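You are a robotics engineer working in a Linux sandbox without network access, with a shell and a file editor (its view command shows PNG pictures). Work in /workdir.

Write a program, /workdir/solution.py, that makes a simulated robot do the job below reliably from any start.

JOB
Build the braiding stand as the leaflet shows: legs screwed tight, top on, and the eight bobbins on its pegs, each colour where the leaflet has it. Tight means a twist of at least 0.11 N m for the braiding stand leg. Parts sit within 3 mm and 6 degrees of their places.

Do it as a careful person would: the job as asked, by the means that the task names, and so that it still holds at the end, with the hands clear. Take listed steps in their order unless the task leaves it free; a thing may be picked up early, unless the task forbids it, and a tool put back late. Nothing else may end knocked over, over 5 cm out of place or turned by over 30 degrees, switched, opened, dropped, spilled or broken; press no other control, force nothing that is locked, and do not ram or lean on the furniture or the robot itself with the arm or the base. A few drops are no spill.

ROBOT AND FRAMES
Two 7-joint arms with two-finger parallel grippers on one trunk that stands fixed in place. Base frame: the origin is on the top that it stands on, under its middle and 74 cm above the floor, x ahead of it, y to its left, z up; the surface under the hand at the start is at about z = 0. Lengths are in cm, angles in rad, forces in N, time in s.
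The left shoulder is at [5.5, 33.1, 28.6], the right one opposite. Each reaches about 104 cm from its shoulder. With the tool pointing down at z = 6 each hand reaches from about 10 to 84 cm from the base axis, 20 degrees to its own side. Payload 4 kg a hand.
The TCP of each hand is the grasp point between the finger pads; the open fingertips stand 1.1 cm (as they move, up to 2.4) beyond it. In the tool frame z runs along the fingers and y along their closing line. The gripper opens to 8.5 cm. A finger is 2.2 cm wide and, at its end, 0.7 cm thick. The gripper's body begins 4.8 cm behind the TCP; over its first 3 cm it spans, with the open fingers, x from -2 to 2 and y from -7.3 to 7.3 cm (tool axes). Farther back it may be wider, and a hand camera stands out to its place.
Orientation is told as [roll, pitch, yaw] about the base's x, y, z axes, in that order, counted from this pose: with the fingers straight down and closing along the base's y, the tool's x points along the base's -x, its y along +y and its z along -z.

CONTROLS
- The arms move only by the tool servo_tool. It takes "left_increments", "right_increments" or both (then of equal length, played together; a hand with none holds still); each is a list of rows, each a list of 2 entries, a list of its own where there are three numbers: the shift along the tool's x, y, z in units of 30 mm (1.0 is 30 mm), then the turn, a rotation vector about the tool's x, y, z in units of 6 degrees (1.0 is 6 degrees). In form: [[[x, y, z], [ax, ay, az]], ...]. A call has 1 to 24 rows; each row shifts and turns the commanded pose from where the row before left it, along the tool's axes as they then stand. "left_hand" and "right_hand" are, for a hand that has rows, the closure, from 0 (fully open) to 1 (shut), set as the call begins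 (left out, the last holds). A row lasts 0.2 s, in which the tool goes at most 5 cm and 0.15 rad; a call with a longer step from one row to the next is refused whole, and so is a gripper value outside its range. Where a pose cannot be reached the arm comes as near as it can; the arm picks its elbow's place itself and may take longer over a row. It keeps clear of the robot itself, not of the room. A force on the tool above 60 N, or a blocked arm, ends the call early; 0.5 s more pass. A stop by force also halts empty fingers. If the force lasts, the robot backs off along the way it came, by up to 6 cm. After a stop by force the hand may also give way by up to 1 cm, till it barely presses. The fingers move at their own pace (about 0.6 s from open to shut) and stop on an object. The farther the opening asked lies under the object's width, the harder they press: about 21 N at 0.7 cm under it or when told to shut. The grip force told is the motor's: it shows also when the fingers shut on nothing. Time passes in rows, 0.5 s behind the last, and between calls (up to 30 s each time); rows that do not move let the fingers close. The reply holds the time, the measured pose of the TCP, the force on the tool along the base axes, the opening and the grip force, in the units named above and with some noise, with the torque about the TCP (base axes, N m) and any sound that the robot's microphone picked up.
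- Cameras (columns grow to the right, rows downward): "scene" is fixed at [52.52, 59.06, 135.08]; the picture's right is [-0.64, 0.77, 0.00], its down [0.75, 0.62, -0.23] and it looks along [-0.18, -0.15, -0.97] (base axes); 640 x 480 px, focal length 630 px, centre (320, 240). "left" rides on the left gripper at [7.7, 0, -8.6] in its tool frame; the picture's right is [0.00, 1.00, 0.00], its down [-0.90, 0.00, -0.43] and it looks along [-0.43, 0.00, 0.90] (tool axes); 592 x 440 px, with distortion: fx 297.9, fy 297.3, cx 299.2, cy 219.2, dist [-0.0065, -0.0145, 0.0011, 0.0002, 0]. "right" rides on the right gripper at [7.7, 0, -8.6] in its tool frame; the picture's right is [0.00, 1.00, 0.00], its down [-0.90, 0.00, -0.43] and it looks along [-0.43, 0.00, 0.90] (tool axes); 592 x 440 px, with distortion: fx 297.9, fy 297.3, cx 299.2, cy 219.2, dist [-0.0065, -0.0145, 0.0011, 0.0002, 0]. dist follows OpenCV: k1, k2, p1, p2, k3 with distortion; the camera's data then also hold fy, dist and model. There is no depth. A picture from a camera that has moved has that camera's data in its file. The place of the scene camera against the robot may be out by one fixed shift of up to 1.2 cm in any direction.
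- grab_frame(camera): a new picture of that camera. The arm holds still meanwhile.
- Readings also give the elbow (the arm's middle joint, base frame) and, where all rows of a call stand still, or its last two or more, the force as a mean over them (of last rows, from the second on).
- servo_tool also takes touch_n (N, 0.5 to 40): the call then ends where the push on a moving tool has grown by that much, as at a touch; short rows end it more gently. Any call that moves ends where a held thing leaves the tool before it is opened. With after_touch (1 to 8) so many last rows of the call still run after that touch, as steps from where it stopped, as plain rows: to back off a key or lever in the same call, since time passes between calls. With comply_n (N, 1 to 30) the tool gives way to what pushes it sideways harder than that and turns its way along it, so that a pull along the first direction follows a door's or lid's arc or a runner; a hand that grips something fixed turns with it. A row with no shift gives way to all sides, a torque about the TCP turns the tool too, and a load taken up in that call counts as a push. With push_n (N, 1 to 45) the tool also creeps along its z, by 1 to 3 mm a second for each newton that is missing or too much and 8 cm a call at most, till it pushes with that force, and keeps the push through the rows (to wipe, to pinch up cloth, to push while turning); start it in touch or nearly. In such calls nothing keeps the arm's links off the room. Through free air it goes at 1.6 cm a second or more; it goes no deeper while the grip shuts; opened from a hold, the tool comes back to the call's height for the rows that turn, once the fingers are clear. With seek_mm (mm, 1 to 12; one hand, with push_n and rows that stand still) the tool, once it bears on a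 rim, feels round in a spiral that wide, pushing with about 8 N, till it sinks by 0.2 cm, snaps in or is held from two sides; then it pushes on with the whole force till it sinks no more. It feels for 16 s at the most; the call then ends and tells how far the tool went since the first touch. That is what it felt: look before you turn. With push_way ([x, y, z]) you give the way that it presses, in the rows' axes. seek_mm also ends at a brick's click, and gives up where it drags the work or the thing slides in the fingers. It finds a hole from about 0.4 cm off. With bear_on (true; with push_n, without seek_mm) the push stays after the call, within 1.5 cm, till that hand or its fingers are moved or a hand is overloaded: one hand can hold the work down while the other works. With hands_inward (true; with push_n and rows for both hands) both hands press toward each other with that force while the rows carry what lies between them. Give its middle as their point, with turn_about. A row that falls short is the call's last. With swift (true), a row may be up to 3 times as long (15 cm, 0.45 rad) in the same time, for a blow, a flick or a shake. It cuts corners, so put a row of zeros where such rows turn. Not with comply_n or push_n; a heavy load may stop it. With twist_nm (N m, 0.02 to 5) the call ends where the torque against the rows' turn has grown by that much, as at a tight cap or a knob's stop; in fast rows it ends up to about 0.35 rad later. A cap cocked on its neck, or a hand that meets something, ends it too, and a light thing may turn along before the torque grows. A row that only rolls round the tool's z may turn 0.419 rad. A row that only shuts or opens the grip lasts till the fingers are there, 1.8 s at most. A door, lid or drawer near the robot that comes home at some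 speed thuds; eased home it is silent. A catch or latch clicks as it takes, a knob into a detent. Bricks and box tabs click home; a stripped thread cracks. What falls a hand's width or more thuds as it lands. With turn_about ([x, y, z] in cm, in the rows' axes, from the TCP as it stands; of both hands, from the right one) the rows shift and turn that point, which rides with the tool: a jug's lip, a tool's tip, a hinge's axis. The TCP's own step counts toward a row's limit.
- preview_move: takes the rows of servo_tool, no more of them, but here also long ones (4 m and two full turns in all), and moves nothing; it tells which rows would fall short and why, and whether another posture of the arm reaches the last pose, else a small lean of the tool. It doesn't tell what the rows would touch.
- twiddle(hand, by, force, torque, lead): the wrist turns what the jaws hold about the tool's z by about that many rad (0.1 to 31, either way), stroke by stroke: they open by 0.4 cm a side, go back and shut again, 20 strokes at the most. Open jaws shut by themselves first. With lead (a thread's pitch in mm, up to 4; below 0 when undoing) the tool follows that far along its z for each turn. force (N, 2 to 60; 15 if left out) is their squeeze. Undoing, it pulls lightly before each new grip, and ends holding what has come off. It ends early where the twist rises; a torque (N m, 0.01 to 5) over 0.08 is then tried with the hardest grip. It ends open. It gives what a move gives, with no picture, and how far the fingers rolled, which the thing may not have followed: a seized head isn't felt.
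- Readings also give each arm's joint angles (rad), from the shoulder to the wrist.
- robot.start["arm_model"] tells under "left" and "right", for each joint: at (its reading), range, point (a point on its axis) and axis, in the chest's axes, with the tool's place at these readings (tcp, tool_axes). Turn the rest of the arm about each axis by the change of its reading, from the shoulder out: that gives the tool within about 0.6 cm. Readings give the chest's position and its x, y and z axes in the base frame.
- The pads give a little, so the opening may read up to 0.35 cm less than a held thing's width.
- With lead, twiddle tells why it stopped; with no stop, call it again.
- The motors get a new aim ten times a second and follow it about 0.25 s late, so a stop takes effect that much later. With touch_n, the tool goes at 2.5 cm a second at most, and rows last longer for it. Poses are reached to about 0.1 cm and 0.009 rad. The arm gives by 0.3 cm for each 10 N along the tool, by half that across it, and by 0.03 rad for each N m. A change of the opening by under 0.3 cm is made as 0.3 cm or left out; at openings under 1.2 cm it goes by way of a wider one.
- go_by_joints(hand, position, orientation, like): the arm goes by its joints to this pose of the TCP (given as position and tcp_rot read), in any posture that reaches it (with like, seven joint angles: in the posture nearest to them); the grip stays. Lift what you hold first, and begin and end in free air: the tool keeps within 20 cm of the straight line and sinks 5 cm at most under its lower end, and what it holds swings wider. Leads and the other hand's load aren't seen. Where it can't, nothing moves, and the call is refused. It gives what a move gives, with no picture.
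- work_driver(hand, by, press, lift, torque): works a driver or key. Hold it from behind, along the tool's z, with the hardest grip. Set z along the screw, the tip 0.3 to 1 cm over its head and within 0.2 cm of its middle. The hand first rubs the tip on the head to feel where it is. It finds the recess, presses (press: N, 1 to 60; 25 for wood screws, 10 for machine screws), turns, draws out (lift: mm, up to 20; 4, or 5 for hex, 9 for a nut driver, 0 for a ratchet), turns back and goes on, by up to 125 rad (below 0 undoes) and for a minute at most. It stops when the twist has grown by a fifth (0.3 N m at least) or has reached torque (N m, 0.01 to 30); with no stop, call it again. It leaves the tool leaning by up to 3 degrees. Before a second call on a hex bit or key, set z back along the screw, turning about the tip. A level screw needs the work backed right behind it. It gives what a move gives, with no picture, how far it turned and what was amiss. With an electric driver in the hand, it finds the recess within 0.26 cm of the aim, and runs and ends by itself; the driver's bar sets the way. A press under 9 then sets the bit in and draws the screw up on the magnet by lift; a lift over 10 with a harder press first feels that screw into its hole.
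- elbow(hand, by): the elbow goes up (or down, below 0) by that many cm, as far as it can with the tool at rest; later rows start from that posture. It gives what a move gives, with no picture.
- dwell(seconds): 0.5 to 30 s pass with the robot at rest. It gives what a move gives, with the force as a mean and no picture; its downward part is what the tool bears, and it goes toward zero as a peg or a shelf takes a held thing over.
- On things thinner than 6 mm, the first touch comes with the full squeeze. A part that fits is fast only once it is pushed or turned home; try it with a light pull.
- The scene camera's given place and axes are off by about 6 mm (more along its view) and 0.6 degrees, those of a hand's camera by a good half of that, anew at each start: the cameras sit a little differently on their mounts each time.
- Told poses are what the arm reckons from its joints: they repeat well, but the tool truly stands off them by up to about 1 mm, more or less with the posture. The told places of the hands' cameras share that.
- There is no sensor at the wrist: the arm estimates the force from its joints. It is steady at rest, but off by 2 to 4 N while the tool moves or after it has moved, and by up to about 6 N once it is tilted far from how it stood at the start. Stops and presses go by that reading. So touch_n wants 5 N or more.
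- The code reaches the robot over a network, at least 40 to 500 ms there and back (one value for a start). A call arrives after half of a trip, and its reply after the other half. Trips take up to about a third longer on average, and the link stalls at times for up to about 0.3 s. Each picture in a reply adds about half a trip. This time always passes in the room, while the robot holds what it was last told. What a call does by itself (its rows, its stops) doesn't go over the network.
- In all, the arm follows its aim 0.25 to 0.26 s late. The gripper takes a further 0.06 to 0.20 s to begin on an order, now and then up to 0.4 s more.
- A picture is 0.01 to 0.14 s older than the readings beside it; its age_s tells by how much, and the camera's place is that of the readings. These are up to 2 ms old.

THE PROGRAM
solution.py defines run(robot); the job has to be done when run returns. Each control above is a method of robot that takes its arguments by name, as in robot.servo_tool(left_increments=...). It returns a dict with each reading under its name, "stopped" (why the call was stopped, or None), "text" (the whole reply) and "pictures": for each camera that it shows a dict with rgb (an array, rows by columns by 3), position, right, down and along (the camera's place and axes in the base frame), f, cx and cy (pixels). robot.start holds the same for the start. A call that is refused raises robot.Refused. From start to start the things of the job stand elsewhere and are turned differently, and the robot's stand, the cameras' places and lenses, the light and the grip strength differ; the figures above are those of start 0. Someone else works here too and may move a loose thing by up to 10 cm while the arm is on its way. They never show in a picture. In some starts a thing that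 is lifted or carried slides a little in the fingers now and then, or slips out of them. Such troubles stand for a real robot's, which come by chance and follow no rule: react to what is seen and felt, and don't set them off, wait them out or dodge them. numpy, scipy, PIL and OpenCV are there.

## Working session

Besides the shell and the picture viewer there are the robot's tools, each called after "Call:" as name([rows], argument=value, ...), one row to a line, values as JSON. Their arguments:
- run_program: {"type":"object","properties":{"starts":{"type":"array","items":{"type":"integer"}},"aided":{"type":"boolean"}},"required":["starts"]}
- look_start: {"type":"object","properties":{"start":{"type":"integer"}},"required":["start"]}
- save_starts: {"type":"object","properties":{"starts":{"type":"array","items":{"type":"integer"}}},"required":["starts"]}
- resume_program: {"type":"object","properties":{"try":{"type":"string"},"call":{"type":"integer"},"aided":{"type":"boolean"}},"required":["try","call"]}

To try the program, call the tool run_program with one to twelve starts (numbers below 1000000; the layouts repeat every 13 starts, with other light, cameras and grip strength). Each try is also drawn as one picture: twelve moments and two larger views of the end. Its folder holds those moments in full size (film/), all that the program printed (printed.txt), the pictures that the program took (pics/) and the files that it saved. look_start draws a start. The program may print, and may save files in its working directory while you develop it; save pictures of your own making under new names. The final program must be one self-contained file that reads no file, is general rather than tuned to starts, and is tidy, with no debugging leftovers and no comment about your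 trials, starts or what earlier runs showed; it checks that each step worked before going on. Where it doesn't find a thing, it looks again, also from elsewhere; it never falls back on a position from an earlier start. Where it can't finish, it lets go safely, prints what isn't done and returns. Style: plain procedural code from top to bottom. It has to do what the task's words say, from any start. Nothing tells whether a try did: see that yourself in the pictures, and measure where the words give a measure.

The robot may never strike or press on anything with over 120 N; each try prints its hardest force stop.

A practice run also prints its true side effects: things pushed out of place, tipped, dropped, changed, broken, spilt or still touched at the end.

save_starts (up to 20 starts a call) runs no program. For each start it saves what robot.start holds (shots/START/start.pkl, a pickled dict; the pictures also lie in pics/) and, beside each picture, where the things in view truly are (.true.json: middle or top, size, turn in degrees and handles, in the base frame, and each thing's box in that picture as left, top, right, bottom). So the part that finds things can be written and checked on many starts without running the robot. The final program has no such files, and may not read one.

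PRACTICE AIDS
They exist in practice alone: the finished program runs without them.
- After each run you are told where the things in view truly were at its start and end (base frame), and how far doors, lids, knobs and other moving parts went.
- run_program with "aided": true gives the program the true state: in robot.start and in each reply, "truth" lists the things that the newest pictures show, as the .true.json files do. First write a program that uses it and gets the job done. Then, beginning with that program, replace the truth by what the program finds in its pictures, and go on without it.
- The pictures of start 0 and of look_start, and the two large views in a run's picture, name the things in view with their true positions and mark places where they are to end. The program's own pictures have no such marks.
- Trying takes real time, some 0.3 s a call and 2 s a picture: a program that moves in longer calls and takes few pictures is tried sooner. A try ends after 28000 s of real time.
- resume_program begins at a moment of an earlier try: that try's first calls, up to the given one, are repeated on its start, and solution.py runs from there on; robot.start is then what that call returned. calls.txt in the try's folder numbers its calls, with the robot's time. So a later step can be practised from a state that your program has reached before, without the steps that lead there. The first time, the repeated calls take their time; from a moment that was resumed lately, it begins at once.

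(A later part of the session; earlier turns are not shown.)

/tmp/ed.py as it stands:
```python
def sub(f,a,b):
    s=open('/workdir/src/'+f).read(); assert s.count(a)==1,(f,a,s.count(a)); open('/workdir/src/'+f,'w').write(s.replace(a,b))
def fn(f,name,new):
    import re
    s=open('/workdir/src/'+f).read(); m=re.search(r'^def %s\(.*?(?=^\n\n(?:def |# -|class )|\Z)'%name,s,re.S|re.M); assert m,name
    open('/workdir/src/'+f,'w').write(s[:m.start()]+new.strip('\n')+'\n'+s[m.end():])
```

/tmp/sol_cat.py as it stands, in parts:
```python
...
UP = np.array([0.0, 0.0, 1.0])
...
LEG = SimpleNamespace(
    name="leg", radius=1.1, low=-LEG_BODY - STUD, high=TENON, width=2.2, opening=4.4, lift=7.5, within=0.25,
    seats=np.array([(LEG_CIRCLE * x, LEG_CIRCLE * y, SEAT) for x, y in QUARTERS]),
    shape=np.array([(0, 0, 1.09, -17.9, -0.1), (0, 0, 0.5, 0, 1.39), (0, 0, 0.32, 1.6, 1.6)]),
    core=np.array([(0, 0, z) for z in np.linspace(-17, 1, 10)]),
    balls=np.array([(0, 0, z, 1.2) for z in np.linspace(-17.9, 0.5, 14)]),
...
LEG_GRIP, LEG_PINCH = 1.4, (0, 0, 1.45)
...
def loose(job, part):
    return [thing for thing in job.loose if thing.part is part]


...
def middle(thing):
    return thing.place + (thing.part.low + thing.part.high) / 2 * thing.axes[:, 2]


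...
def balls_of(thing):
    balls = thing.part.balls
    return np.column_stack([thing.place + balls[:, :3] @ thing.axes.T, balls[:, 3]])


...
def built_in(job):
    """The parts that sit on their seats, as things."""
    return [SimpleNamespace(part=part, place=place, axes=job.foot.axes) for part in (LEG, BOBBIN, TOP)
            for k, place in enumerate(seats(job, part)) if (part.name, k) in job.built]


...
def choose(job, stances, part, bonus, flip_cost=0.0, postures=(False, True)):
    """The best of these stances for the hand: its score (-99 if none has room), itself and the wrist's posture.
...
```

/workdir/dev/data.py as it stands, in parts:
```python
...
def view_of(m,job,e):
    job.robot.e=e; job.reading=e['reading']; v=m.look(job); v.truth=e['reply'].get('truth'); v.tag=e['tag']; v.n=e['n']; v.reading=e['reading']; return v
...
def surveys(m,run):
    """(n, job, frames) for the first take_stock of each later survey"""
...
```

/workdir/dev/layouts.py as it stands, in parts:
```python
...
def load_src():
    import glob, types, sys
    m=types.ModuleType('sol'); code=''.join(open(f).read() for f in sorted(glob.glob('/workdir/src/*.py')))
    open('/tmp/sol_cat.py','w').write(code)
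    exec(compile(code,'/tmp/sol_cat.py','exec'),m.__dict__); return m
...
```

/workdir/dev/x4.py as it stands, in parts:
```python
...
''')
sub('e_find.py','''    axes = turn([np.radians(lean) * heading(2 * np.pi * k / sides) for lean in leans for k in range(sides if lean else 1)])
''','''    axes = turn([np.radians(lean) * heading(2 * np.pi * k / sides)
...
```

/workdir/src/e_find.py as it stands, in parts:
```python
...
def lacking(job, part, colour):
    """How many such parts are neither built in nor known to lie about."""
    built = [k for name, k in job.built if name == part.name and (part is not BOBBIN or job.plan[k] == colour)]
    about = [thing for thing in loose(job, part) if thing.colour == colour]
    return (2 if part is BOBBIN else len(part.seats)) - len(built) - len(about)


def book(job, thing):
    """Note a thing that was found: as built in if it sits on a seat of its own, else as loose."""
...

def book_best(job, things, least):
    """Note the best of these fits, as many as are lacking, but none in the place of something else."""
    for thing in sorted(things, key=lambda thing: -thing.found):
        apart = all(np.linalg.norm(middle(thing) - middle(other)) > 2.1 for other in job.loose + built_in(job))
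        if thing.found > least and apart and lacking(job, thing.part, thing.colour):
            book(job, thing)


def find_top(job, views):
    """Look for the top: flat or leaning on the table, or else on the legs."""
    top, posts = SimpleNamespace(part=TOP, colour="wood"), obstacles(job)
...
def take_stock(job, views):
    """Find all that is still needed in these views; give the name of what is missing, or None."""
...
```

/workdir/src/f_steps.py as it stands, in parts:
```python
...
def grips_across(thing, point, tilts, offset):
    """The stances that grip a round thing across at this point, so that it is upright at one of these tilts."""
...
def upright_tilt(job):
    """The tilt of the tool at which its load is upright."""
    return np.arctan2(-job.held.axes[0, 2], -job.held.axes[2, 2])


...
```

```bash
cd /workdir; sed -n 1,270p src/f_steps.py
```

```text
# ---------------------------------------------------------------- getting ready

def outward(job, place):
    return bearing_of(place - job.shoulder)


def park_right_hand(job):
    place, axes = tool_pose(job, "right")
    for goal in ([*place[:2], max(place[2], 36)], [35, -30, 42]):
        if not glide(job, np.array(goal, float), axes, step=4, hand="right"):
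            raise Trouble("the right hand cannot get out of the way")


def survey(job, aside=0.0):
    """Look over the table from above, and from more places if something is missing."""
    views = []
    for degrees, away, height in LOOKOUTS:
        bearing = np.radians(degrees) + aside
        travel(job, np.array([*(job.shoulder + away * heading(bearing))[:2], height, bearing, 0]))
        if not views:
            set_opening(job, FULL_OPENING)
        views.append(look(job))
        if len(views) in (4, 6, 8):
            missing = take_stock(job, views)
            if missing is None:
                return views
    raise Trouble("cannot find a " + missing)


def get_bearings(job):
    """Find all parts, then put the camera right with close views of the foot."""
    views = survey(job)
    job.tray = [bobbin.place for bobbin in loose(job, BOBBIN)]
    for side, tilt, back in ((-1.2, 0.0, 14), (0, 0.35, 15), (1.2, 0.0, 14)):
        stances = stances_at(job.foot.place + FOOT_H * UP, outward(job, job.foot.place) + side, tilt, (-3, 0, back))
        if room_at(job, stances, FULL_OPENING, 0, False)[0] > 0.3:
            travel(job, stances[0])
            views.append(look(job))
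    calibrate(job, views)


def read_leaflet(job):
    for stance in READING_STANCES:
        travel(job, np.array(stance))
        plan = read_plan(look(job))
        if plan:
            job.plan = plan
            return
    raise Trouble("the leaflet cannot be read")


def roomy_place(job):
    """Where the foot should stand, a little farther from the arm if need be, for the hand to get at its rear pegs."""
    others = [thing for thing in job.loose if thing.part is not LEG]

    def worth(way):
        then = supposing(job, foot=supposing(job.foot, place=job.foot.place + way), loose=others,
                         built={("leg", hole) for hole in HOLE_ORDER})
        room = min(peg_room(then, peg_stances(then, peg, BOBBIN_TILTS[1:5])).max() for peg in (3, 4))
        apart = [[np.linalg.norm((thing.place - foot.place)[:2]) for thing in others] for foot in (job.foot, then.foot)]
        wanted = [FOOT_R + (8.3 if thing.part is TOP else 5) for thing in others]
        crowding = (np.minimum(wanted, apart[0]) - apart[1]).max(initial=0)
        return min(room, 0.6) - 0.03 * np.linalg.norm(way) - 0.2 * crowding

    ways = [length * job.foot.axes @ heading(side) for length in (0, 2, 3.5) for side in (np.pi / 8, -np.pi / 8)]
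    return job.foot.place + max(ways, key=worth)


def draw_foot(job, goal):
    """Slide the foot to this place by the peg that points there."""
    way = goal - job.foot.place
    print("pull", way.round(2))  # dev
    if np.linalg.norm(way) < 1:
        return
    peg = (seats(job, BOBBIN) @ way).argmax()
    set_opening(job, 3)
    travel(job, np.array([*seats(job, BOBBIN)[peg, :2], PEG_TOP + 4.7, bearing_of(way), 0]))
    see_foot(job)
    reach(job, np.array([*seats(job, BOBBIN)[peg, :2], PEG_TOP + 0.7, bearing_of(way), 0]))
    set_opening(job, 0)
    shift(job, way, step=0.6, rest=1)
    set_opening(job, 3)
    shift(job, 6 * UP, step=2.5)
    job.foot.place = goal - 0.4 * way / np.linalg.norm(way)
    see_foot(job, 0.2)


# ---------------------------------------------------------------- picking and placing

def see_foot(job, turns=0.07):
    """Measure the foot anew from where the hand is, and the load too."""
    view = look(job)
    if job.held:
        fit_load(job, view)
    foot = fit_foot(job, [view], job.foot, turns, 10, 0.3)
    job.foot = foot or find_foot(job, [view]) or job.foot
    if foot is None:
        raise Trouble("the foot is not where it was")
    return view


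def reach(job, stance):
    """Go the last, short way to a grip; a fingertip may come to rest on the tray's rim just before."""
    place, axes = pose_of(stance)
    if glide(job, place, axes, step=1.3, touch_n=14):
        settle(job, place, axes, within=0.08)
    elif np.linalg.norm(tool_pose(job)[0] - place) > 0.8:
        raise Trouble("something is in the way of the fingers")


def holding(job):
    return job.held is not None and job.reading["left_opening"] > job.held.part.width - 0.5


def grips_across(thing, point, tilts, offset):
    """The stances that grip a round thing across at this point, so that it is upright at one of these tilts."""
    axis = thing.axes[:, 2]
    stances = stances_at(point, ALL_ROUND if stands(thing) else bearing_of(axis) + np.array([0, np.pi]), tilts)
    stances[:, 4] += np.arctan2(heading(stances[:, 3]) @ axis, axis[2]) * (not stands(thing))
    stances[:, :3] -= axes_of(stances) @ offset
    return stances


def upright_tilt(job):
    """The tilt of the tool at which its load is upright."""
    return np.arctan2(-job.held.axes[0, 2], -job.held.axes[2, 2])


def take(job, thing, stance, flipped):
    """Grip a loose thing at this stance, put right by a close look, and lift it."""
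    part, rest = thing.part, without(job, thing)
    set_opening(job, part.opening)
    travel(job, raised(stance, part.lift), flipped)
    seen = fit_thing(job, [look(job)], thing, patch(thing.place, 0.8, 0.12), thing.axes, obstacles(rest))
    if seen.found < 0.36:
        raise Trouble(f"the {part.name} is not where it was")
    change = seen.axes @ thing.axes.T
    place = seen.place + change @ (stance[:3] - thing.place)
    stance = np.array([*place, stance[3] + turn_between(UPRIGHT, change)[2], stance[4]])
    settle(job, *pose_of(raised(stance, part.lift)), within=0.2)
    reach(job, stance)
    job.loose = rest.loose
    set_opening(job, part.width - 0.8)
    if abs(job.reading["left_opening"] - part.width) > 0.5:
        raise Trouble(f"the fingers did not close on the {part.name}")
    job.held = supposing(in_hand(job, seen), home=seen, home_stance=stance, home_flipped=flipped)
    if not (shift(job, part.lift * UP) and holding(job)):
        raise Trouble(f"the {part.name} did not come up with the hand")


def release(job, opening, lift):
    job.held = None
    set_opening(job, opening)
    shift(job, lift * UP, step=1.3)


def put_back(job):
    """Set the load down: a bobbin on the tray and a leg across the top if that can be, else where it came from."""
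    part = job.held.part
    score, stance, flipped = tray_stance(job) if part is BOBBIN else lay_stance(job) if part is LEG else NO_CHOICE
    if score < HOPELESS:
        stance = stances_at(job.held.home.place, *job.held.home_stance[3:], job.held.place)[0]
        flipped = job.held.home_flipped
    travel(job, raised(stance, part.lift), flipped)
    for miss in range(7):
        settle(job, *pose_of(raised(stance + [*(0.2 * bool(miss) * heading(miss)), 0, 0], part.lift)), within=0.1)
        shift(job, -(part.lift + 0.6) * UP, step=0.5, touch_n=9)
        if tool_pose(job)[0][2] < stance[2] + 1.6:
            break
    release(job, part.opening, part.lift)


def line_up(job, spot):
    """Measure foot and load anew, and bring the load's lower end upright to this spot in the foot's frame."""
    see_foot(job)
    thing = load(job)
    fix = np.cross(thing.axes[:, 2], UP) * (0.5 if thing.part is BOBBIN else 1)
    if thing.part is TOP:
        fix = fix + wrap(bearing_of(job.foot.axes[:, 0]) - bearing_of(thing.axes[:, 0]), np.pi / 2) * UP
    end, axes = job.held.place + thing.part.low * job.held.axes[:, 2], turn(fix) @ tool_pose(job)[1]
    settle(job, job.foot.place + job.foot.axes @ spot - axes @ end, axes, [end], within=0.04)


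def insert(job, seat, mouth, depth, enough, force):
    """Lower the load onto its seat, by `depth` from the height of the `mouth`; `enough` of that shows that it is in."""
    part = job.held.part
    spot = part.seats[seat] * [1, 1, 0] + mouth * UP
    line_up(job, spot + 0.7 * UP)
    for miss in range(6):
        line_up(job, spot + 0.5 * UP + 0.12 * (miss > 1) * heading(1.7 * miss))
        shift(job, -(depth + 0.7) * UP, step=0.4, touch_n=force)
        if not holding(job):
            raise Trouble(f"the {part.name} slipped out")
        sunk = mouth - load(job).place[2] - part.low
        print("sunk", round(sunk, 2), "of", depth, job.reading["left_contact_force"], bool(job.reading["stopped"]))  # dev
        if sunk > enough:
            return
        shift(job, (sunk + 0.8) * UP, step=0.6)
    raise Trouble(f"the {part.name} does not go in")


def check_seat(job, part, seat, colour, turns=0.07):
    """Look whether a part that was let go sits where it belongs, and note it as built in if it does."""
    job.built.discard((part.name, seat))
    then = supposing(job, built=job.built | {(part.name, seat)})
    view = see_foot(then, turns)
    job.foot = then.foot
    place, posts = seats(job, part)[seat], obstacles(job)
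    seen = fit(job, [view], part.shape, place, job.foot.axes, part.sitting, posts, (8, 4, 3, 2))
    shown = tint([view], supposing(seen, part=part, colour=colour), seen.place[None], seen.axes[None], posts)[0]
    print("seat", part.name, round(seen.found, 2), round(seen.sight), round(shown, 2), (seen.place - place).round(2), np.degrees(seen.axes[:2, 2]).round(1))  # dev
    if seen.found < 0.3 or shown < 0.35 or np.linalg.norm(seen.place - place) > part.within:
        raise Trouble(f"the {part.name} does not sit where it belongs")
    job.built = then.built


# ---------------------------------------------------------------- the legs

def leg_grip(job, leg):
    """The best grip on a leg just under its shoulder; a fallen one is taken aslant from that end, else anywhere."""
    rest, axis = without(job, leg), leg.axes[:, 2]
    neck = leg.place - LEG_GRIP * axis
    if stands(leg):
        stances = grips_across(leg, neck, np.radians([0, 5, 10, 15, 20]), (0, 0, 0))
        roll = joints_for(job, stances, False)[0][:, 6]
        return choose(rest, stances, LEG, 0.03 * neck[0] - 0.2 * abs(roll) - 1.5 * stances[:, 4], 9)
    tilts = np.radians([-42, -48, -54, -60])
    aslant = grips_across(leg, neck + 0.35 * UP, tilts, LEG_PINCH)
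    points = middle(leg) + np.arange(-7.5, 7.6, 1.5)[:, None] * axis + 0.35 * UP
    anywhere = stances_at(points, bearing_of(axis) + np.array([0, np.pi]), np.arange(-1.2, 0.9, 0.15), LEG_PINCH)
    lever = np.linalg.norm(anywhere[:, :3] - middle(leg), axis=1)
    bonus = np.concatenate([9 - np.repeat(abs(tilts), 2), 5 - 0.06 * lever - 0.3 * abs(anywhere[:, 4])])
    return choose(rest, np.vstack([aslant, anywhere]), LEG, bonus, 0.3)


def lay_stance(job):
    """The best stance to lay the held leg across the top, such that it can then be taken by its end."""
    leg, top = job.held, loose(job, TOP)[0]
    places = patch(top.place + (TOP.high + LEG.radius) * UP, 3, 1.5)
    stances = stances_at(places, ALL_ROUND[::3], wrap(upright_tilt(job) + np.pi / 2, np.pi), middle(leg))
    ways, ends = axes_of(stances) @ leg.axes[:, 2], stances[:, :3] + axes_of(stances) @ leg.place
    grips = np.vstack([stances_at(end, bearing_of(way), 0.75, LEG_PINCH) for end, way in zip(ends, ways)])
    room = np.minimum(room_at(job, grips, LEG.opening, LEG.lift, False) + 0.5,
                      clearance(stances, balls_of(leg), obstacles(without(job, top))))
    off = np.linalg.norm((stances[:, :3] + axes_of(stances) @ middle(leg) - top.place)[:, :2], axis=1)
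    return choose(job, stances, LEG, room + 0.3 * ways[:, 0] - 0.15 * off - 50 * (room < 0.5), 1)


def pick_leg(job):
    options = [(*leg_grip(job, leg), leg) for leg in loose(job, LEG)]
    score, stance, flipped, leg = max(options, key=lambda option: option[0], default=(*NO_CHOICE, None))
    if score < HOPELESS:
        raise Trouble("the hand cannot get at a leg")
    if stands(leg) and shift(job, max(30 - tool_pose(job)[0][2], 0) * UP, step=4):
        go_by_joints(job, raised(stance, 11.5), flipped)
    take(job, leg, stance, flipped)


def start_leg(job, hole):
    """Set the held leg into its insert and turn it in far enough to stand."""
    seat = seats(job, LEG)[hole]
    azimuths = outward(job, seat) + 0.5 + wrap(ALL_ROUND)
    sweep = [stances_at(seat, azimuths - by, upright_tilt(job), job.held.place) for by in (0, 0.5, 1)]
    score, stance, flipped = choose(job, np.array(sweep), LEG, -0.3 * abs(wrap(ALL_ROUND)), 2)
    if score < HOPELESS or np.linalg.norm(job.held.place) > 4 or not -1.15 < upright_tilt(job) < 0.6:
        put_back(job)
        raise Trouble("the leg needs another grip")
    travel(job, raised(stance, 5), flipped)
    insert(job, hole, FOOT_H, STUD - THREAD, 0.4, 6)
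    (tool, axes), place = tool_pose(job), load(job).place
```

```bash
cd /workdir; sed -n 270,520p src/f_steps.py
```

```text
    (tool, axes), place = tool_pose(job), load(job).place
    poses = [(place + turn(-by * UP) @ (tool - place) - 0.03 * by * UP, turn(-by * UP) @ axes)
             for by in np.linspace(0, 1, 9)]
    send(job, rows_through(poses))
    job.held = None
    job.built.add(("leg", hole))
    set_opening(job, 3.4)


def tighten_leg(job, hole):
    """Turn a standing leg in from above till it takes the twist, rolling the wrist back after each go."""
    seat = seats(job, LEG)[hole]
    stance = np.array([*seat[:2], SEAT - 1.1, outward(job, seat), 0])
    if job.flipped or distance(stance_now(job), way_to(job, stance)) > 16:
        set_opening(job, LEG.opening)
        shift(job, 5 * UP)
        travel(job, raised(stance, 7))
    reach(job, stance)
    for _ in range(5):
        job.reading = job.robot.twiddle(hand="left", by=22, torque=TWIST, force=25, lead=10 * PITCH)
        print("twiddle", job.reading["text"].split("\n")[-3:], job.reading["left_position"], job.reading["left_joint angles"])  # dev
        tight = "torque asked for" in str(job.reading["stopped"])
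        set_opening(job, 3.4)
        follow(job, [stance_now(job), way_to(job, stance)])
        if tight:
            break
    shift(job, 7 * UP, step=2.5)
    check_seat(job, LEG, hole, "wood", 0.35)
    if not tight:
        raise Trouble("the leg is not tight yet")


def mount_leg(job, hole):
    if ("leg", hole) not in job.built:
        if job.held is None:
            pick_leg(job)
        start_leg(job, hole)
    tighten_leg(job, hole)


# ---------------------------------------------------------------- the bobbins

def peg_stances(job, peg, tilts):
    return stances_at(seats(job, BOBBIN)[peg] + BOBBIN_GRIP * UP, ALL_ROUND, tilts, PINCH)


def peg_room(job, stances):
    return room_at(job, stances, 4.2, 4, True)


def merits(job, stances, room):
    """How good these stances for a bobbin are, and their joint angles."""
    joints, slack = joints_for(job, stances, True)
    return np.interp(room, [-0.5, 0, 0.2, 0.5, 0.9], [-50, -3, -1, 0, 0.5]) + slack.clip(max=0.3), joints


def plan_bobbin(job, bobbin, peg, flip_cost=0.0):
    """The best stance to take a standing bobbin such that the same tilt gets it onto this peg, and its score."""
    ends = peg_stances(job, peg, BOBBIN_TILTS)
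    starts = grips_across(bobbin, bobbin.place + BOBBIN_GRIP * UP, BOBBIN_TILTS, PINCH)
    if not stands(bobbin):
        return -99, None
    end_merit, end_joints = merits(job, ends, peg_room(without(job, bobbin), ends))
    start_merit, start_joints = merits(job, starts, room_at(without(job, bobbin), starts, BOBBIN.opening, 4, True))
    end_merit = 1.5 * end_merit - 0.3 * abs(ends[:, 4] + 0.75) - flip_cost * needs_flip(job, ends, True)
    scores = end_merit[:, None] + start_merit - 0.05 * abs(end_joints[:, None] - start_joints).sum(2)
    scores -= 100 * (ends[:, 4, None] != starts[:, 4]) + 3 * (end_joints[:, 4, None] * start_joints[:, 4] < 0)
    return scores.max(), starts[scores.max(0).argmax()]


def stray_grip(job, bobbin):
    """Any grip on a bobbin that lies or stands awkwardly: across it if possible, else by its ends."""
    point, tilts = middle(bobbin) + 0.4 * UP, np.radians(np.arange(-94, 21, 6))
    crosswise = bearing_of(bobbin.axes[:, 2]) + np.array([-1, 1]) * np.pi / 2
    by_ends = stances_at(point, crosswise, np.arange(-1.1, 0.8, 0.1), PINCH)
    options = [(*choose(without(job, bobbin), by_ends, BOBBIN, -3 - 0.3 * abs(by_ends[:, 4])), bobbin)]
    for thing in (bobbin, turned_over(bobbin)):
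        stances = grips_across(thing, point, tilts, PINCH)
        bonus = -abs(np.repeat(tilts, len(stances) // len(tilts)) + 0.8)
        options.append((*choose(without(job, bobbin), stances, BOBBIN, bonus), thing))
    return max(options, key=lambda option: option[0])


def open_pegs(job, colours=INKS):
    return [peg for peg in PEG_ORDER if ("bobbin", peg) not in job.built and job.plan[peg] in colours]


def bobbin_grips(job, colour):
    """The grips on the bobbins of a colour, scored so that a stray one comes first, else the one that leaves
    the easier task for later."""
    peg, *later = open_pegs(job, [colour])
    pair, options = [bobbin for bobbin in loose(job, BOBBIN) if bobbin.colour == colour], []
    for bobbin in pair:
        score, stance = plan_bobbin(job, bobbin, peg, 0.3)
        flipped, thing = True, bobbin
        if score < -10:
            score, stance, flipped, thing = stray_grip(job, bobbin)
            score -= 4
        outlook = sum(max(plan_bobbin(job, other, k)[0], -8) for other in pair if other is not bobbin for k in later)
        stray = not stands(bobbin) or bobbin.place[2] > 1.2
        if score > HOPELESS:
            options.append((score + outlook + 20 * stray, stance, flipped, bobbin, thing))
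    return options


def pick_bobbin(job):
    """Take a bobbin for the next peg; one that is hemmed in by others has to wait till they are gone."""
    options = next(filter(None, (bobbin_grips(job, job.plan[peg]) for peg in open_pegs(job))), None)
    if options is None:
        raise Trouble("the hand cannot get at a bobbin")
    score, stance, flipped, bobbin, thing = max(options, key=lambda option: option[0])
    print("plan", bobbin.colour, round(score, 2), stance.round(2), flipped)  # dev
    job.loose = [*without(job, bobbin).loose, thing]
    take(job, thing, stance, flipped)


def held_across(job):
    return abs(job.held.axes[1, 2]) < 0.3


def tray_stance(job):
    """The best stance to set the held bobbin down on a free place of the tray, as nearly upright as can be."""
    free = [place + 1.9 * UP for place in job.tray
            if all(np.linalg.norm((place - middle(thing))[:2]) > 4.5 for thing in job.loose)]
    upright = upright_tilt(job) if held_across(job) else -0.3
    tilts = upright + np.arange(0, 0.6, 0.14)
    stances = stances_at(free or middle(job.held.home), ALL_ROUND[::2], tilts, middle(job.held))
    lean = joints_for(job, stances, False)[0][:, 1]
    return choose(job, stances, BOBBIN, -3 * held_across(job) * (stances[:, 4] - upright) - 0.3 * lean, 1)


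def mount_bobbin(job, number):
    if len(PEG_ORDER) - len(open_pegs(job)) >= number:
        return
    if job.held is None:
        pick_bobbin(job)
    peg = open_pegs(job, [job.held.colour])[0]
    stances = stances_at(seats(job, BOBBIN)[peg], ALL_ROUND, upright_tilt(job), job.held.place)
    merit, joints = merits(job, stances, peg_room(job, stances))
    if merit.max() < -10 or not held_across(job) or not -1.2 < upright_tilt(job) < 0.3:
        put_back(job)
        raise Trouble("the bobbin needs another grip")
    way = abs(joints - job.reading["left_joint angles"]).sum(1)
    merit = 1.5 * merit - 0.3 * needs_flip(job, stances, True) - 0.05 * way
    print("peg", peg, stances[merit.argmax()].round(2), peg_room(job, stances)[merit.argmax()].round(2))  # dev
    travel(job, raised(stances[merit.argmax()], 4), True)
    insert(job, peg, PEG_TOP, PEG_TOP - FOOT_H, 1.2, 9)
    release(job, 4.2, 4.5)
    check_seat(job, BOBBIN, peg, job.plan[peg])


# ---------------------------------------------------------------- the top

def pick_top(job):
    """Take the top by its wall, with one finger in the middle hole and the closing line level."""
    top = loose(job, TOP)[0]
    normal, stances, bonus = top.axes[:, 2], [], []
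    for angle in np.radians(np.arange(0, 360, 5)):
        spoke = top.axes @ heading(angle)
        point = top.place + TOP_GRIP * spoke + TOP_GRIP_Z * normal
        for azimuth in bearing_of(spoke) + np.array([-1, 1]) * np.pi / 2:
            if abs(spoke[2]) < 0.04:
                stances.append([*point, azimuth, np.arcsin(normal @ heading(azimuth))])
                bonus.append(-abs(wrap(angle, np.pi / 2)) - 5 * abs(spoke[2]))
    bonus = bonus - 0.15 * abs(joints_for(job, np.array(stances), False)[0][:, 6])
    score, stance, flipped = choose(without(job, top), np.array(stances), TOP, bonus, postures=[False])
    if score < HOPELESS:
        raise Trouble("the hand cannot get at the top")
    take(job, top, stance, flipped)


def mount_top(job, seat):
    if ("top", seat) in job.built:
        return
    if job.held is None:
        pick_top(job)
    azimuths = bearing_of(job.foot.axes[:, 0]) + bearing_of(job.held.axes[:, 0]) + np.arange(4) * np.pi / 2
    stances = stances_at(seats(job, TOP)[seat] + 3.8 * UP, azimuths, upright_tilt(job), job.held.place)
    joints, slack = joints_for(job, stances, False)
    stance = stances[(5 * slack.clip(max=0.3) - 0.15 * abs(joints[:, 6])).argmax()]
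    rise = np.array([stance_now(job)] * 2)
    rise[1, 2] = max(rise[1, 2], stance[2])
    if room_at(job, np.linspace(*rise, 9), TOP.width, 0, job.flipped).min() > 0:
        go_round(job, rise[1])
    travel(job, stance)
    insert(job, seat, SEAT + TENON, TENON, 1.2, 12)
    release(job, TOP.opening, 8)
    check_seat(job, TOP, seat, "wood")


# ---------------------------------------------------------------- the job

def regroup(job, troubles):
    """After a step went wrong: get clear, put a troublesome load down, and see how things stand now."""
    if not holding(job):
        job.held = None
        set_opening(job, job.reading["left_opening"] + 0.8)
    shift(job, 3 * UP)
    if troubles % 4 == 0:
        shift(job, max(32 - tool_pose(job)[0][2], 0) * UP, step=3)
        pass_gate(job, job.flipped)
    if job.held and troubles > 1 and troubles % 2:
        put_back(job)
    if not job.held:
        survey(job, 0.13 * np.sin(2.4 * (troubles - 1)))


def attempt(job, step, *details):
    """Do a step, and try again if it goes wrong."""
    for troubles in range(TRIES):
        try:
            print("==", step.__name__, details, job.reading["t"], flush=True)  # dev
            if troubles:
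                regroup(job, troubles)
            return step(job, *details)
        except (Trouble, job.robot.Refused) as trouble:
            print(f"Trouble in {step.__name__}: {trouble}")
    raise Trouble(step.__name__ + " keeps failing")


def withdraw(job):
    """Put back what is still held and take the hand away from the work."""
    if holding(job):
        put_back(job)
    travel(job, np.array([*(job.shoulder[:2] + [22, 20]), 38, 0.7, 0]))


def run(robot):
    first_joint, second_joint = robot.start["arm_model"]["left"]["point"][:2]
    job = SimpleNamespace(
        robot=robot, reading=robot.start, flipped=False, held=None, grey=None, mount=np.zeros(6),
        shoulder=np.add(robot.start["chest position"], [*first_joint[:2], second_joint[2]]),
        plan=[None] * 8, foot=None, loose=[], built=set(), rack=[], tray=[])
    to_do = [(mount_leg, hole) for hole in HOLE_ORDER] + [(mount_bobbin, k) for k in range(1, 9)] + [(mount_top, 0)]
    try:
        park_right_hand(job)
        attempt(job, get_bearings)
        attempt(job, read_leaflet)
        attempt(job, draw_foot, roomy_place(job))
        while to_do:
            attempt(job, *to_do[0])
            to_do.pop(0)
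        print("The braiding stand is built.")
    except (Trouble, robot.Refused) as trouble:
        print(f"Gave up, since {trouble}. Not done:", ", ".join(f"{step.__name__} {seat}" for step, seat in to_do))
    try:
        withdraw(job)
    except (Trouble, robot.Refused) as trouble:
        print("The hand could not be withdrawn:", trouble)
```

```bash
cd /workdir; cat dev/ed.py; cat dev/t_legfind.py; cat dev/t_mcleg.py; sed -n 1,80p dev/data.py
```

```text
def sub(f,a,b):
    s=open('/workdir/src/'+f).read(); assert s.count(a)==1,(f,a,s.count(a)); open('/workdir/src/'+f,'w').write(s.replace(a,b))
def fn(f,name,new):
    import re
    s=open('/workdir/src/'+f).read(); m=re.search(r'^def %s\(.*?(?=^\n\n(?:def |# -|class )|\Z)'%name,s,re.S|re.M); assert m,name
    open('/workdir/src/'+f,'w').write(s[:m.start()]+new.strip('\n')+'\n'+s[m.end():])
from data import *
import io,contextlib,time
m=load_src()
for s in (620,621,622,625,626,628,629,630):
    run='022_start%d'%s; k=0
    for n,job,fr in later_surveys(m,run):
        tr={t['centre'][0]:t for e in fr for t in e['reply']['truth'] if t['name'].endswith('leg') and 5<t['tilt']<175}
        if not tr or len(fr)!=4 or k>=2: continue
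        k+=1
        V=[view_of(m,job,e) for e in fr]; t0=time.time()
        with contextlib.redirect_stdout(io.StringIO()): miss=m.take_stock(job,V)
        t=list(tr.values())[0]; c=np.array(t['centre'])
        b=min(m.loose(job,m.LEG),key=lambda b:np.linalg.norm(m.middle(b)-c),default=None)
        print(s,n,miss,c,t['tilt'],t['yaw'],b and ((m.middle(b)-c).round(2),b.axes[:,2].round(2),round(b.found,2)),'%.0fs'%(time.time()-t0),flush=True)
from data import *
import io,contextlib,time
from scipy.spatial.transform import Rotation as Ro
m=load_src()
class Kin:
    class Refused(Exception): pass
    def __init__(s,job): s.job=job; s.p=np.array([30,37,32.]); s.R=m.axes_of([0,0,0,0.2,0]); s.open=8.5; s.t=0; s.flipped=False; s.worst=9
    def read(s):
        az=np.arctan2(s.R[0,1],-s.R[1,1]); tilt=np.arctan2(-s.R[:,2]@m.heading(az),-s.R[2,2])
        j,sl=m.joints_for(s.job,np.array([*s.p,az,tilt]),s.flipped); s.worst=min(s.worst,sl[0])
        return {'t':s.t,'left_position':s.p.tolist(),'left_tcp_rot':Ro.from_matrix(s.R@m.DOWN_POSE).as_euler('xyz').tolist(),'left_opening':s.open,'left_joint angles':j[0].tolist(),'left_elbow':[0,0,99],'stopped':None,'text':'','left_contact_force':[0,0,0]}
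    def servo_tool(s,left_increments,left_hand=None,**o):
        if left_hand is not None: s.open=max(8.5*(1-left_hand),2.2)
        for a,b in left_increments: s.p=s.p+s.R@np.array(a)*3; s.R=s.R@m.turn(np.array(b)*np.radians(6)); s.t+=0.2
        return s.read()
    def go_by_joints(s,hand,position,orientation,like):
        s.p=np.array(position); s.R=Ro.from_euler('xyz',orientation).as_matrix()@m.DOWN_POSE; s.flipped=like[5]<0; return s.read()
m.look=lambda job:None
m.fit_thing=lambda job,views,thing,*a,**k:m.supposing(thing,found=1)
class Done(Exception): pass
def ins(job,*a): raise Done()
m.insert=ins
rel=m.release
def release(job,o,l):
    t=m.load(job); t.place=t.place+(2.7-m.middle(t)[2])*m.UP if abs(t.axes[2,2])<0.3 else t.place; job.loose.append(t); rel(job,o,l)
m.release=release
def stray(job,rng):
    others=[p for p in m.obstacles(job)]
    for _ in range(5000):
        # dropped between the rack and the foot, toppling outward
        t=rng.random(); t*=0.8; foot_end=(1-t)*np.mean(job.rack,0)*[1,1,0]+t*job.foot.place+rng.normal(size=3)*[3,3,0]
        way=m.heading(rng.uniform(0,7)); c=foot_end+way*rng.uniform(4,11)
        best=None
        for lean in (90,86,94,83,97,78,102):
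            ax=m.turn(np.radians(lean)*np.cross(m.UP,way)); b=m.LEG.balls[:,2:3]*ax[:,2]+8.75*ax[:,2]+c
            z=(1.1-b[:,2]).max()
            for x,y,r,lo,hi in others:
                near=np.hypot(b[:,0]-x,b[:,1]-y)<r+0.8
                if near.any(): z=max(z,(hi+1.1-b[near,2]).max())
            if best is None or z<best[0]: best=(z,ax)
        z,ax=best
        if z<(3.5 if rng.random()<0.15 else 3.0) and 1<(c+10*way)[0]<43 and 1<(c-10*way)[0]<43: return NS(part=m.LEG,colour='wood',place=c+z*m.UP+8.75*ax[:,2],axes=ax)
res={}
lo,hi=int(sys.argv[1]),int(sys.argv[2])
for i in range(lo,hi):
    rng=np.random.default_rng(i); run=R21[i%12]; hole=m.HOLE_ORDER[rng.integers(4)]
    job=states(m,run)[('mount_leg',hole)][1]; job.flipped=False; job.robot=Kin(job); job.reading=job.robot.read()
    REAL=[(620,0,(9.2,23.4,1.1),(-1,.07,0)),(622,0,(15.3,25.6,2.6),(-.91,-.37,-.18)),(625,1,(14.8,22.4,1.1),(-.98,-.21,0)),(628,2,(9.2,23.3,1.1),(-.95,-.32,0)),(629,0,(19,21.3,1.1),(-.62,.79,0)),(621,1,(30,29.4,3.3),(.87,.5,0)),(630,0,(32.6,25.3,3.3),(.21,-.98,-.07))]
    if i>=1000:
        s,hole,c,ax=REAL[i-1000]; run='022_start%d'%s; hole={620:2,628:3}.get(s,hole)
        job=states(m,run)[('mount_leg',hole)][1]; job.flipped=False; job.robot=Kin(job); job.reading=job.robot.read()
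    legs=m.loose(job,m.LEG); job.loose=m.without(job,max(legs,key=lambda l:l.place[0])).loose
    leg=stray(job,rng)
    if i>=1000: ax=np.array(ax)/np.linalg.norm(ax); x=np.cross(ax,m.UP); x/=np.linalg.norm(x); leg.axes=np.array([x,np.cross(ax,x),ax]).T; leg.place=c+8.75*ax
    job.loose.append(leg); log=[]; t0=time.time()
    with contextlib.redirect_stdout(sys.stdout if hi-lo==1 else io.StringIO()):
        for k in range(8):
            try:
                if job.held is None: m.pick_leg(job); log.append('S' if m.stands(job.held.home) else 'grip%.1f/%.1f%s'%(job.held.home_stance[4],np.linalg.norm(job.held.place),'f'*job.flipped))
                m.start_leg(job,hole)
            except Done:
                lying=not m.stands(job.held.home); job.held=None; job.built.add(('leg',hole)); job.robot.open=4.4; m.shift(job,9*m.UP)
                if lying: log.append('OK'); break
                hole=m.HOLE_ORDER[m.HOLE_ORDER.index(hole)+1]
            except m.Trouble as e:
                log.append(str(e)[-22:])
                if 'another grip' not in str(e): log.append('FAIL'); break
                log.append(str(m.middle(job.loose[-1]).round())+str(job.loose[-1].axes[:2,2].round(1)))
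                m.travel(job,np.array([19,58,32,1.08,0]))
    res[log[-1]]=res.get(log[-1],0)+1
    print(i,run[-3:],m.middle(leg).round(1),leg.axes[:,2].round(1),' '.join(log),'slack %.2f %.0fs'%(job.robot.worst,time.time()-t0),flush=True)
print(res)
import sys,glob; sys.path.insert(0,'/workdir/dev')
from logrobot import *; from cv import *
import re,os
def frames(run,pat='.'):
    for e in read(run if run.startswith('/') else '/workdir/runs/'+run):
        if e['name']=='grab_frame' and re.search(pat,e['tag'] or e['who'][1]): yield e
R13=['013_start%d'%s for s in range(200,212)]; R12=['012_start%d'%s for s in (100,101,102,103,106,108,109,110)]
def named(tr,n): return [t for t in tr if t['name'].endswith(n)]
def label(im,s): im=im.copy(); cv2.putText(im,s,(4,16),0,0.55,(255,255,0),1); return im
from layouts import load_src
from types import SimpleNamespace as NS
class Fake:
    def __init__(s): s.e=None
    def grab_frame(s,camera): return {'pictures':{camera:pic(s.e,camera)}}
PLAN=['red','blue','blue','yellow','yellow','green','green','red']
def newjob():
    return NS(robot=Fake(),reading=None,shoulder=np.array([6,33,28.6]),flipped=False,foot=None,loose=[],rack=[],tray=[],built=set(),tight=set(),grey=None,held=None,mount=np.zeros(6),plan=[None]*8)
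def view_of(m,job,e):
    job.robot.e=e; job.reading=e['reading']; v=m.look(job); v.truth=e['reply'].get('truth'); v.tag=e['tag']; v.n=e['n']; v.reading=e['reading']; return v
def overlay(m,v,shape,place,axes,posts=(),s=1,im=None,col=(0,255,255)):
    if im is None: im=cv2.resize(v.picture['rgb'],None,fx=s,fy=s,interpolation=cv2.INTER_CUBIC)
    _,px,_,c=m.outline(v,shape,place[None],axes[None],posts)
    for p in px[0][c[0]>0]: cv2.circle(im,tuple(int(x) for x in np.round(((p+0.5)*s-0.5)*8)),6,col,-1,cv2.LINE_AA,3)
    return im
def yawed(m,a): return m.turn([0,0,a])
import pickle
def states(m,run):
    out={}
    for k,(n,b) in pickle.load(open('/workdir/runs/%s/states.pk'%run,'rb')).items():
        job=NS(**pickle.loads(b)); job.robot=Fake()
        for t in job.loose+([job.held] if job.held else []): t.part={'leg':m.LEG,'bobbin':m.BOBBIN,'top':m.TOP}[t.part.name]
        out[k]=(n,job)
    return out
R21=['021_start%d'%s for s in range(600,612)]
def later_surveys(m,run):
    """(n, job before take_stock, frames) for each later survey"""
    out=open('/workdir/runs/%s/out.txt'%run).read(); st=states(m,run); es=list(frames(run,'^survey$'))
    for n,built in re.findall(r'\[(\d+)\] stock (\[.*?\]) \[',out):
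        n=int(n)
        if n<20: continue
        job=m.supposing(max((s for s in st.values() if s[0]<=n),key=lambda s:s[0])[1]); job.built=set(eval(built))
        fr=[e for e in es if n-9<=e['n']<=n]
        yield n,job,fr

def surveys(m,run):
    """(n, job, frames) for the first take_stock of each later survey"""
    out=open('/workdir/runs/%s/out.txt'%run).read(); st=states(m,run); es=list(frames(run,'^survey$'))
    stocks=[(int(n),b) for n,b in re.findall(r'\[(\d+)\] stock (\[.*?\]) \[',out)]; prev=0
    for n,built in stocks:
        fr=[e for e in es if prev<e['n']<=n]; prev=n
        if n<20 or len(fr)<4: continue
        job=m.supposing(max((s for s in st.values() if s[0]<=n),key=lambda s:s[0])[1]); job.built=set(eval(built)); job.held=None
        yield n,job,fr[-4:]
```

```bash
cd /workdir; cat dev/t_stock.py; ls runs/023; ls runs/023/* | head -30
```

```text
from data import *
import io,contextlib
m=load_src()
NAMES={'leg':'stand leg','bobbin':'braiding bobbin','top':'stand top'}
def report(job,V,extra=()):
    tr={}
    for t in [t for v in V for t in v.truth]+list(extra): tr[(t['name'],tuple(t['centre']))]=t
    tr=list(tr.values()); out=[]
    f=named(tr,'stand foot')[0]; out.append('foot %.2f %.1f'%(np.linalg.norm(np.array(f['centre'][:2])-job.foot.place[:2]),np.degrees(m.wrap(np.radians(f['yaw'])-m.bearing_of(job.foot.axes[:,0]),np.pi/2))))
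    for part in (m.TOP,m.LEG,m.BOBBIN):
        ts=[t for t in named(tr,NAMES[part.name]) if t['centre'][2]>-5]; used=set(); errs=[]
        for th in m.loose(job,part):
            d=[np.linalg.norm(np.array(t['centre'])-m.middle(th)) for t in ts]; k=int(np.argmin(d)); tilt=np.degrees(np.arccos(np.clip(th.axes[2,2],-1,1)))
            dt=abs(tilt-ts[k]['tilt']); 
            if part is m.BOBBIN or part is m.TOP: dt=min(dt,abs(180-tilt-ts[k]['tilt']))
            if d[k]<1.5: used.add(k)
            if d[k]>0.35 or dt>3 or ts[k]['tilt'] not in(0,180): out.append('%s[%s d=%.2f tilt %.0f/%.0f q=%.2f]'%('BAD ' if d[k]>0.5 or dt>5 else '',part.name,d[k],tilt,ts[k]['tilt'],th.found))
            else: errs.append((d[k],th.found))
        if errs: out.append('%s x%d %.2f q>=%.2f'%(part.name,len(errs),max(e[0] for e in errs),min(e[1] for e in errs)))
        for k,t in enumerate(ts):
            if k not in used: out.append('MISSED %s %s tilt %s'%(part.name,t['centre'],t['tilt']))
    return ' | '.join(out)
def first(r):
    job=newjob()
    if r.startswith('019'): es=list(frames(r,'first')); S=[e for e in es if e['who'][1]=='survey']; C=[e for e in es if e['who'][1]!='survey']
    elif r.startswith(('012','013')): view_of(m,job,next(frames(r,'survey1'))); S=list(frames(r,'^survey$')); C=list(frames(r,'calib'))
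    else: S=list(frames(r,'^survey$'))[:4]; C=list(frames(r,'get_bearings'))
    V=[view_of(m,job,e) for e in S]; t=time.time(); miss=m.take_stock(job,V); t=time.time()-t
    rep='%s %s t=%.1f %s'%(r,miss,t,report(job,V))
    m.calibrate(job,V+[view_of(m,job,e) for e in C]); job.plan=PLAN
    return job,rep
if __name__=='__main__':
    mode=sys.argv[1]; verbose=len(sys.argv)==3
    runs=sys.argv[2:] or ['019_start%d'%s for s in range(500,512)]
    if runs==['old']: runs=R13+['014_start%d'%s for s in range(300,312)]; verbose=False
    for r in runs:
        with contextlib.redirect_stdout(sys.stdout if verbose else io.StringIO()):
            try:
                job,rep=first(r)
                if mode=='after':
                    es=list(frames(r,'after')); V=[view_of(m,job,e) for e in es[:-1]]; t=time.time(); miss=m.take_stock(job,V)
                    rep='%s %s t=%.1f %s'%(r,miss,time.time()-t,report(job,V,es[-1]['reply']['truth']))
            except Exception as e:
                import traceback; rep=r+' '+traceback.format_exc()[-700:]
        print(rep,flush=True)ls: cannot access 'runs/023': No such file or directory
ls: cannot access 'runs/023/*': No such file or directory
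```

```bash
cd /workdir; cp -r src dev/src_v2c; cat > dev/x5.py <<'EOF'
from ed import *
fn('e_find.py','book_best','''
def book_best(job, things, least):
    """Note the best of these fits, as many as are lacking, but none in the place of another of its kind."""
    for thing in sorted(things, key=lambda thing: -thing.found):
        part, centres = thing.part, balls_of(thing)[:, None, :3]
        apart = all(np.linalg.norm(centres - balls_of(other)[:, :3], axis=2).min() > 1.15 * part.radius
                    for other in job.loose + built_in(job) if other.part is part)
        if thing.found > least and apart and centres[..., 2].min() > 0 and lacking(job, part, thing.colour):
            book(job, thing)
''')
sub('f_steps.py','''    tilts = np.radians([-42, -48, -54, -60])
    aslant = grips_across(leg, neck + 0.35 * UP, tilts, LEG_PINCH)''','''    tilts = np.radians([10, 0, -10, -20, -30, -36, -42, -46])
    aslant = grips_across(leg, neck + 0.35 * UP, tilts, LEG_PINCH)''')
sub('f_steps.py','''    return choose(rest, np.vstack([aslant, anywhere]), LEG, bonus, 0.3)''','''    return choose(job, np.vstack([aslant, anywhere]), LEG, bonus, 0.3)''')
sub('f_steps.py','not -1.15 < upright_tilt(job) < 0.6','not -0.86 < upright_tilt(job) < 0.6')
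EOF
cd dev; python x5.py; cat > t_legfind2.py <<'EOF'
from data import *
import io,contextlib,time
m=load_src()
runs=sys.argv[1:] or ['023_start%d'%s for s in range(640,652)]+['022_start%d'%s for s in (620,621,622,625,626,628,629,630)]
for run in runs:
    seen=set()
    for n,job,fr in surveys(m,run):
        tr={t['centre'][0]:t for e in fr for t in e['reply']['truth'] if t['name'].endswith('leg') and 3<t['tilt']<177 and t['centre'][2]>0}
        if not tr or len(fr)!=4: continue
        t=list(tr.values())[0]; c=np.array(t['centre']); key=tuple(c.round())
        if key in seen or len(seen)>1: continue
        seen.add(key)
        V=[view_of(m,job,e) for e in fr]; t0=time.time()
        with contextlib.redirect_stdout(io.StringIO()): miss=m.take_stock(job,V)
        b=min(m.loose(job,m.LEG),key=lambda b:np.linalg.norm(m.middle(b)-c),default=None)
        print(run[-3:],n,miss,c,t['tilt'],t['yaw'],b and ((m.middle(b)-c).round(2),b.axes[:,2].round(2),round(b.found,2)),'%.0fs'%(time.time()-t0),flush=True)
EOF
export OMP_NUM_THREADS=1; (python t_legfind2.py 023_start64{0,1,2,3,4,5,6,7,8,9} > /tmp/a.txt 2>&1 &) ; python t_legfind2.py 023_start650 023_start651 022_start62{0,1,2,5,6,8,9} 022_start630 > /tmp/b.txt 2>&1; sleep 20; cat /tmp/a.txt /tmp/b.txt
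```

```text
640 180 None [12.4 18.5 12.6] 17 120.0 (array([ 0.01, -0.07,  0.14]), array([ 0.18, -0.23,  0.96]), np.float64(0.77)) 9s
640 270 None [12.5 18.5 12.5] 17 127.0 (array([-0.05, -0.07, -0.  ]), array([ 0.19, -0.23,  0.95]), np.float64(0.78)) 8s
641 169 None [15.6 28.8  9.2] 28 151.0 (array([-1.9 ,  0.64,  3.83]), array([-0.45,  0.15,  0.88]), np.float64(0.77)) 8s
641 204 None [26.5  8.   2.7] 90 105.0 (array([-0.46, -0.2 ,  0.03]), array([-0.97, -0.26,  0.01]), np.float64(0.73)) 5s
642 139 None [12.2 29.5  1.1] 90 -2.0 (array([ 0.07, -0.54, -0.02]), array([-0.02, -1.  ,  0.01]), np.float64(0.78)) 5s
642 232 None [24.8 17.1  2.7] 80 150.0 (array([ 0.06, -0.11,  0.13]), array([0.41, 0.89, 0.19]), np.float64(0.82)) 5s
644 141 None [21.7 13.8  1.1] 90 -172.0 (array([ 0.02, -0.16,  0.21]), array([ 0.14, -0.99, -0.04]), np.float64(0.84)) 6s
646 107 None [21.6 41.5  3.3] 90 -159.0 (array([ 0.04, -0.11,  0.06]), array([-0.35,  0.93, -0.  ]), np.float64(0.79)) 6s
646 139 None [35.1 14.2  2.7] 90 90.0 (array([-0.02, -0.1 ,  0.14]), array([ 1.  , -0.01, -0.01]), np.float64(0.78)) 10s
647 121 None [11.4 25.1  9.5] 25 104.0 (array([0.09, 0.08, 0.01]), array([-0.13,  0.4 ,  0.91]), np.float64(0.78)) 8s
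647 137 None [14.1 29.9  1.1] 90 179.0 (array([ 0.08,  0.06, -0.01]), array([ 0.02,  1.  , -0.01]), np.float64(0.77)) 7s
649 112 None [11.4 34.8  1.1] 90 19.0 (array([0.08, 0.02, 0.05]), array([-0.33,  0.94, -0.  ]), np.float64(0.86)) 7s
650 151 None [15.4 25.2  1.1] 90 81.0 (array([-0.01,  0.01,  0.05]), array([-0.99,  0.15,  0.  ]), np.float64(0.82)) 5s
650 180 None [30.8 10.7  2.7] 90 -78.0 (array([ 0.04, -0.01,  0.07]), array([ 0.98,  0.21, -0.01]), np.float64(0.78)) 5s
651 201 None [21.   2.5  1.1] 90 -5.0 (array([-0.1 , -0.08,  0.13]), array([-0.08, -1.  , -0.02]), np.float64(0.89)) 6s
620 124 None [ 9.2 23.4  1.1] 90 -94.0 (array([ 0.27, -0.03,  0.06]), array([-1.  ,  0.07, -0.  ]), np.float64(0.78)) 6s
621 57 None [30.  29.4  3.3] 90 120.0 (array([-0.03,  0.04,  0.15]), array([ 0.87,  0.5 , -0.02]), np.float64(0.71)) 7s
621 223 None [29.6 30.   3.3] 90 122.0 (array([-0.01, -0.06,  0.11]), array([ 0.85,  0.53, -0.02]), np.float64(0.7)) 6s
622 91 None [15.3 25.6  2.6] 100 109.0 (array([-0.05, -0.03,  0.01]), array([-0.91, -0.37, -0.19]), np.float64(0.89)) 7s
625 55 None [14.7 22.4  1.1] 90 102.0 (array([ 0.13, -0.01, -0.02]), array([-0.98, -0.21,  0.  ]), np.float64(0.89)) 8s
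626 154 None [39.7 17.5  1.1] 90 -98.0 (array([-0.02,  0.  ,  0.1 ]), array([ 0.99, -0.13,  0.01]), np.float64(0.82)) 5s
628 154 None [ 9.2 23.3  1.1] 90 108.0 (array([-0.01,  0.03,  0.06]), array([-0.95, -0.32,  0.01]), np.float64(0.87)) 6s
629 91 None [19.  21.3  1.1] 90 38.0 (array([-0.01, -0.04, -0.  ]), array([-0.62,  0.79, -0.  ]), np.float64(0.84)) 6s
630 91 None [32.6 25.3  3.3] 94 4.0 (array([ 0.06, -0.  ,  0.07]), array([ 0.21, -0.98, -0.07]), np.float64(0.79)) 6s
630 116 None [32.1 24.2  3.2] 93 -158.0 (array([ 0.01, -0.01,  0.01]), array([ 0.3 , -0.95, -0.05]), np.float64(0.79)) 7s
```

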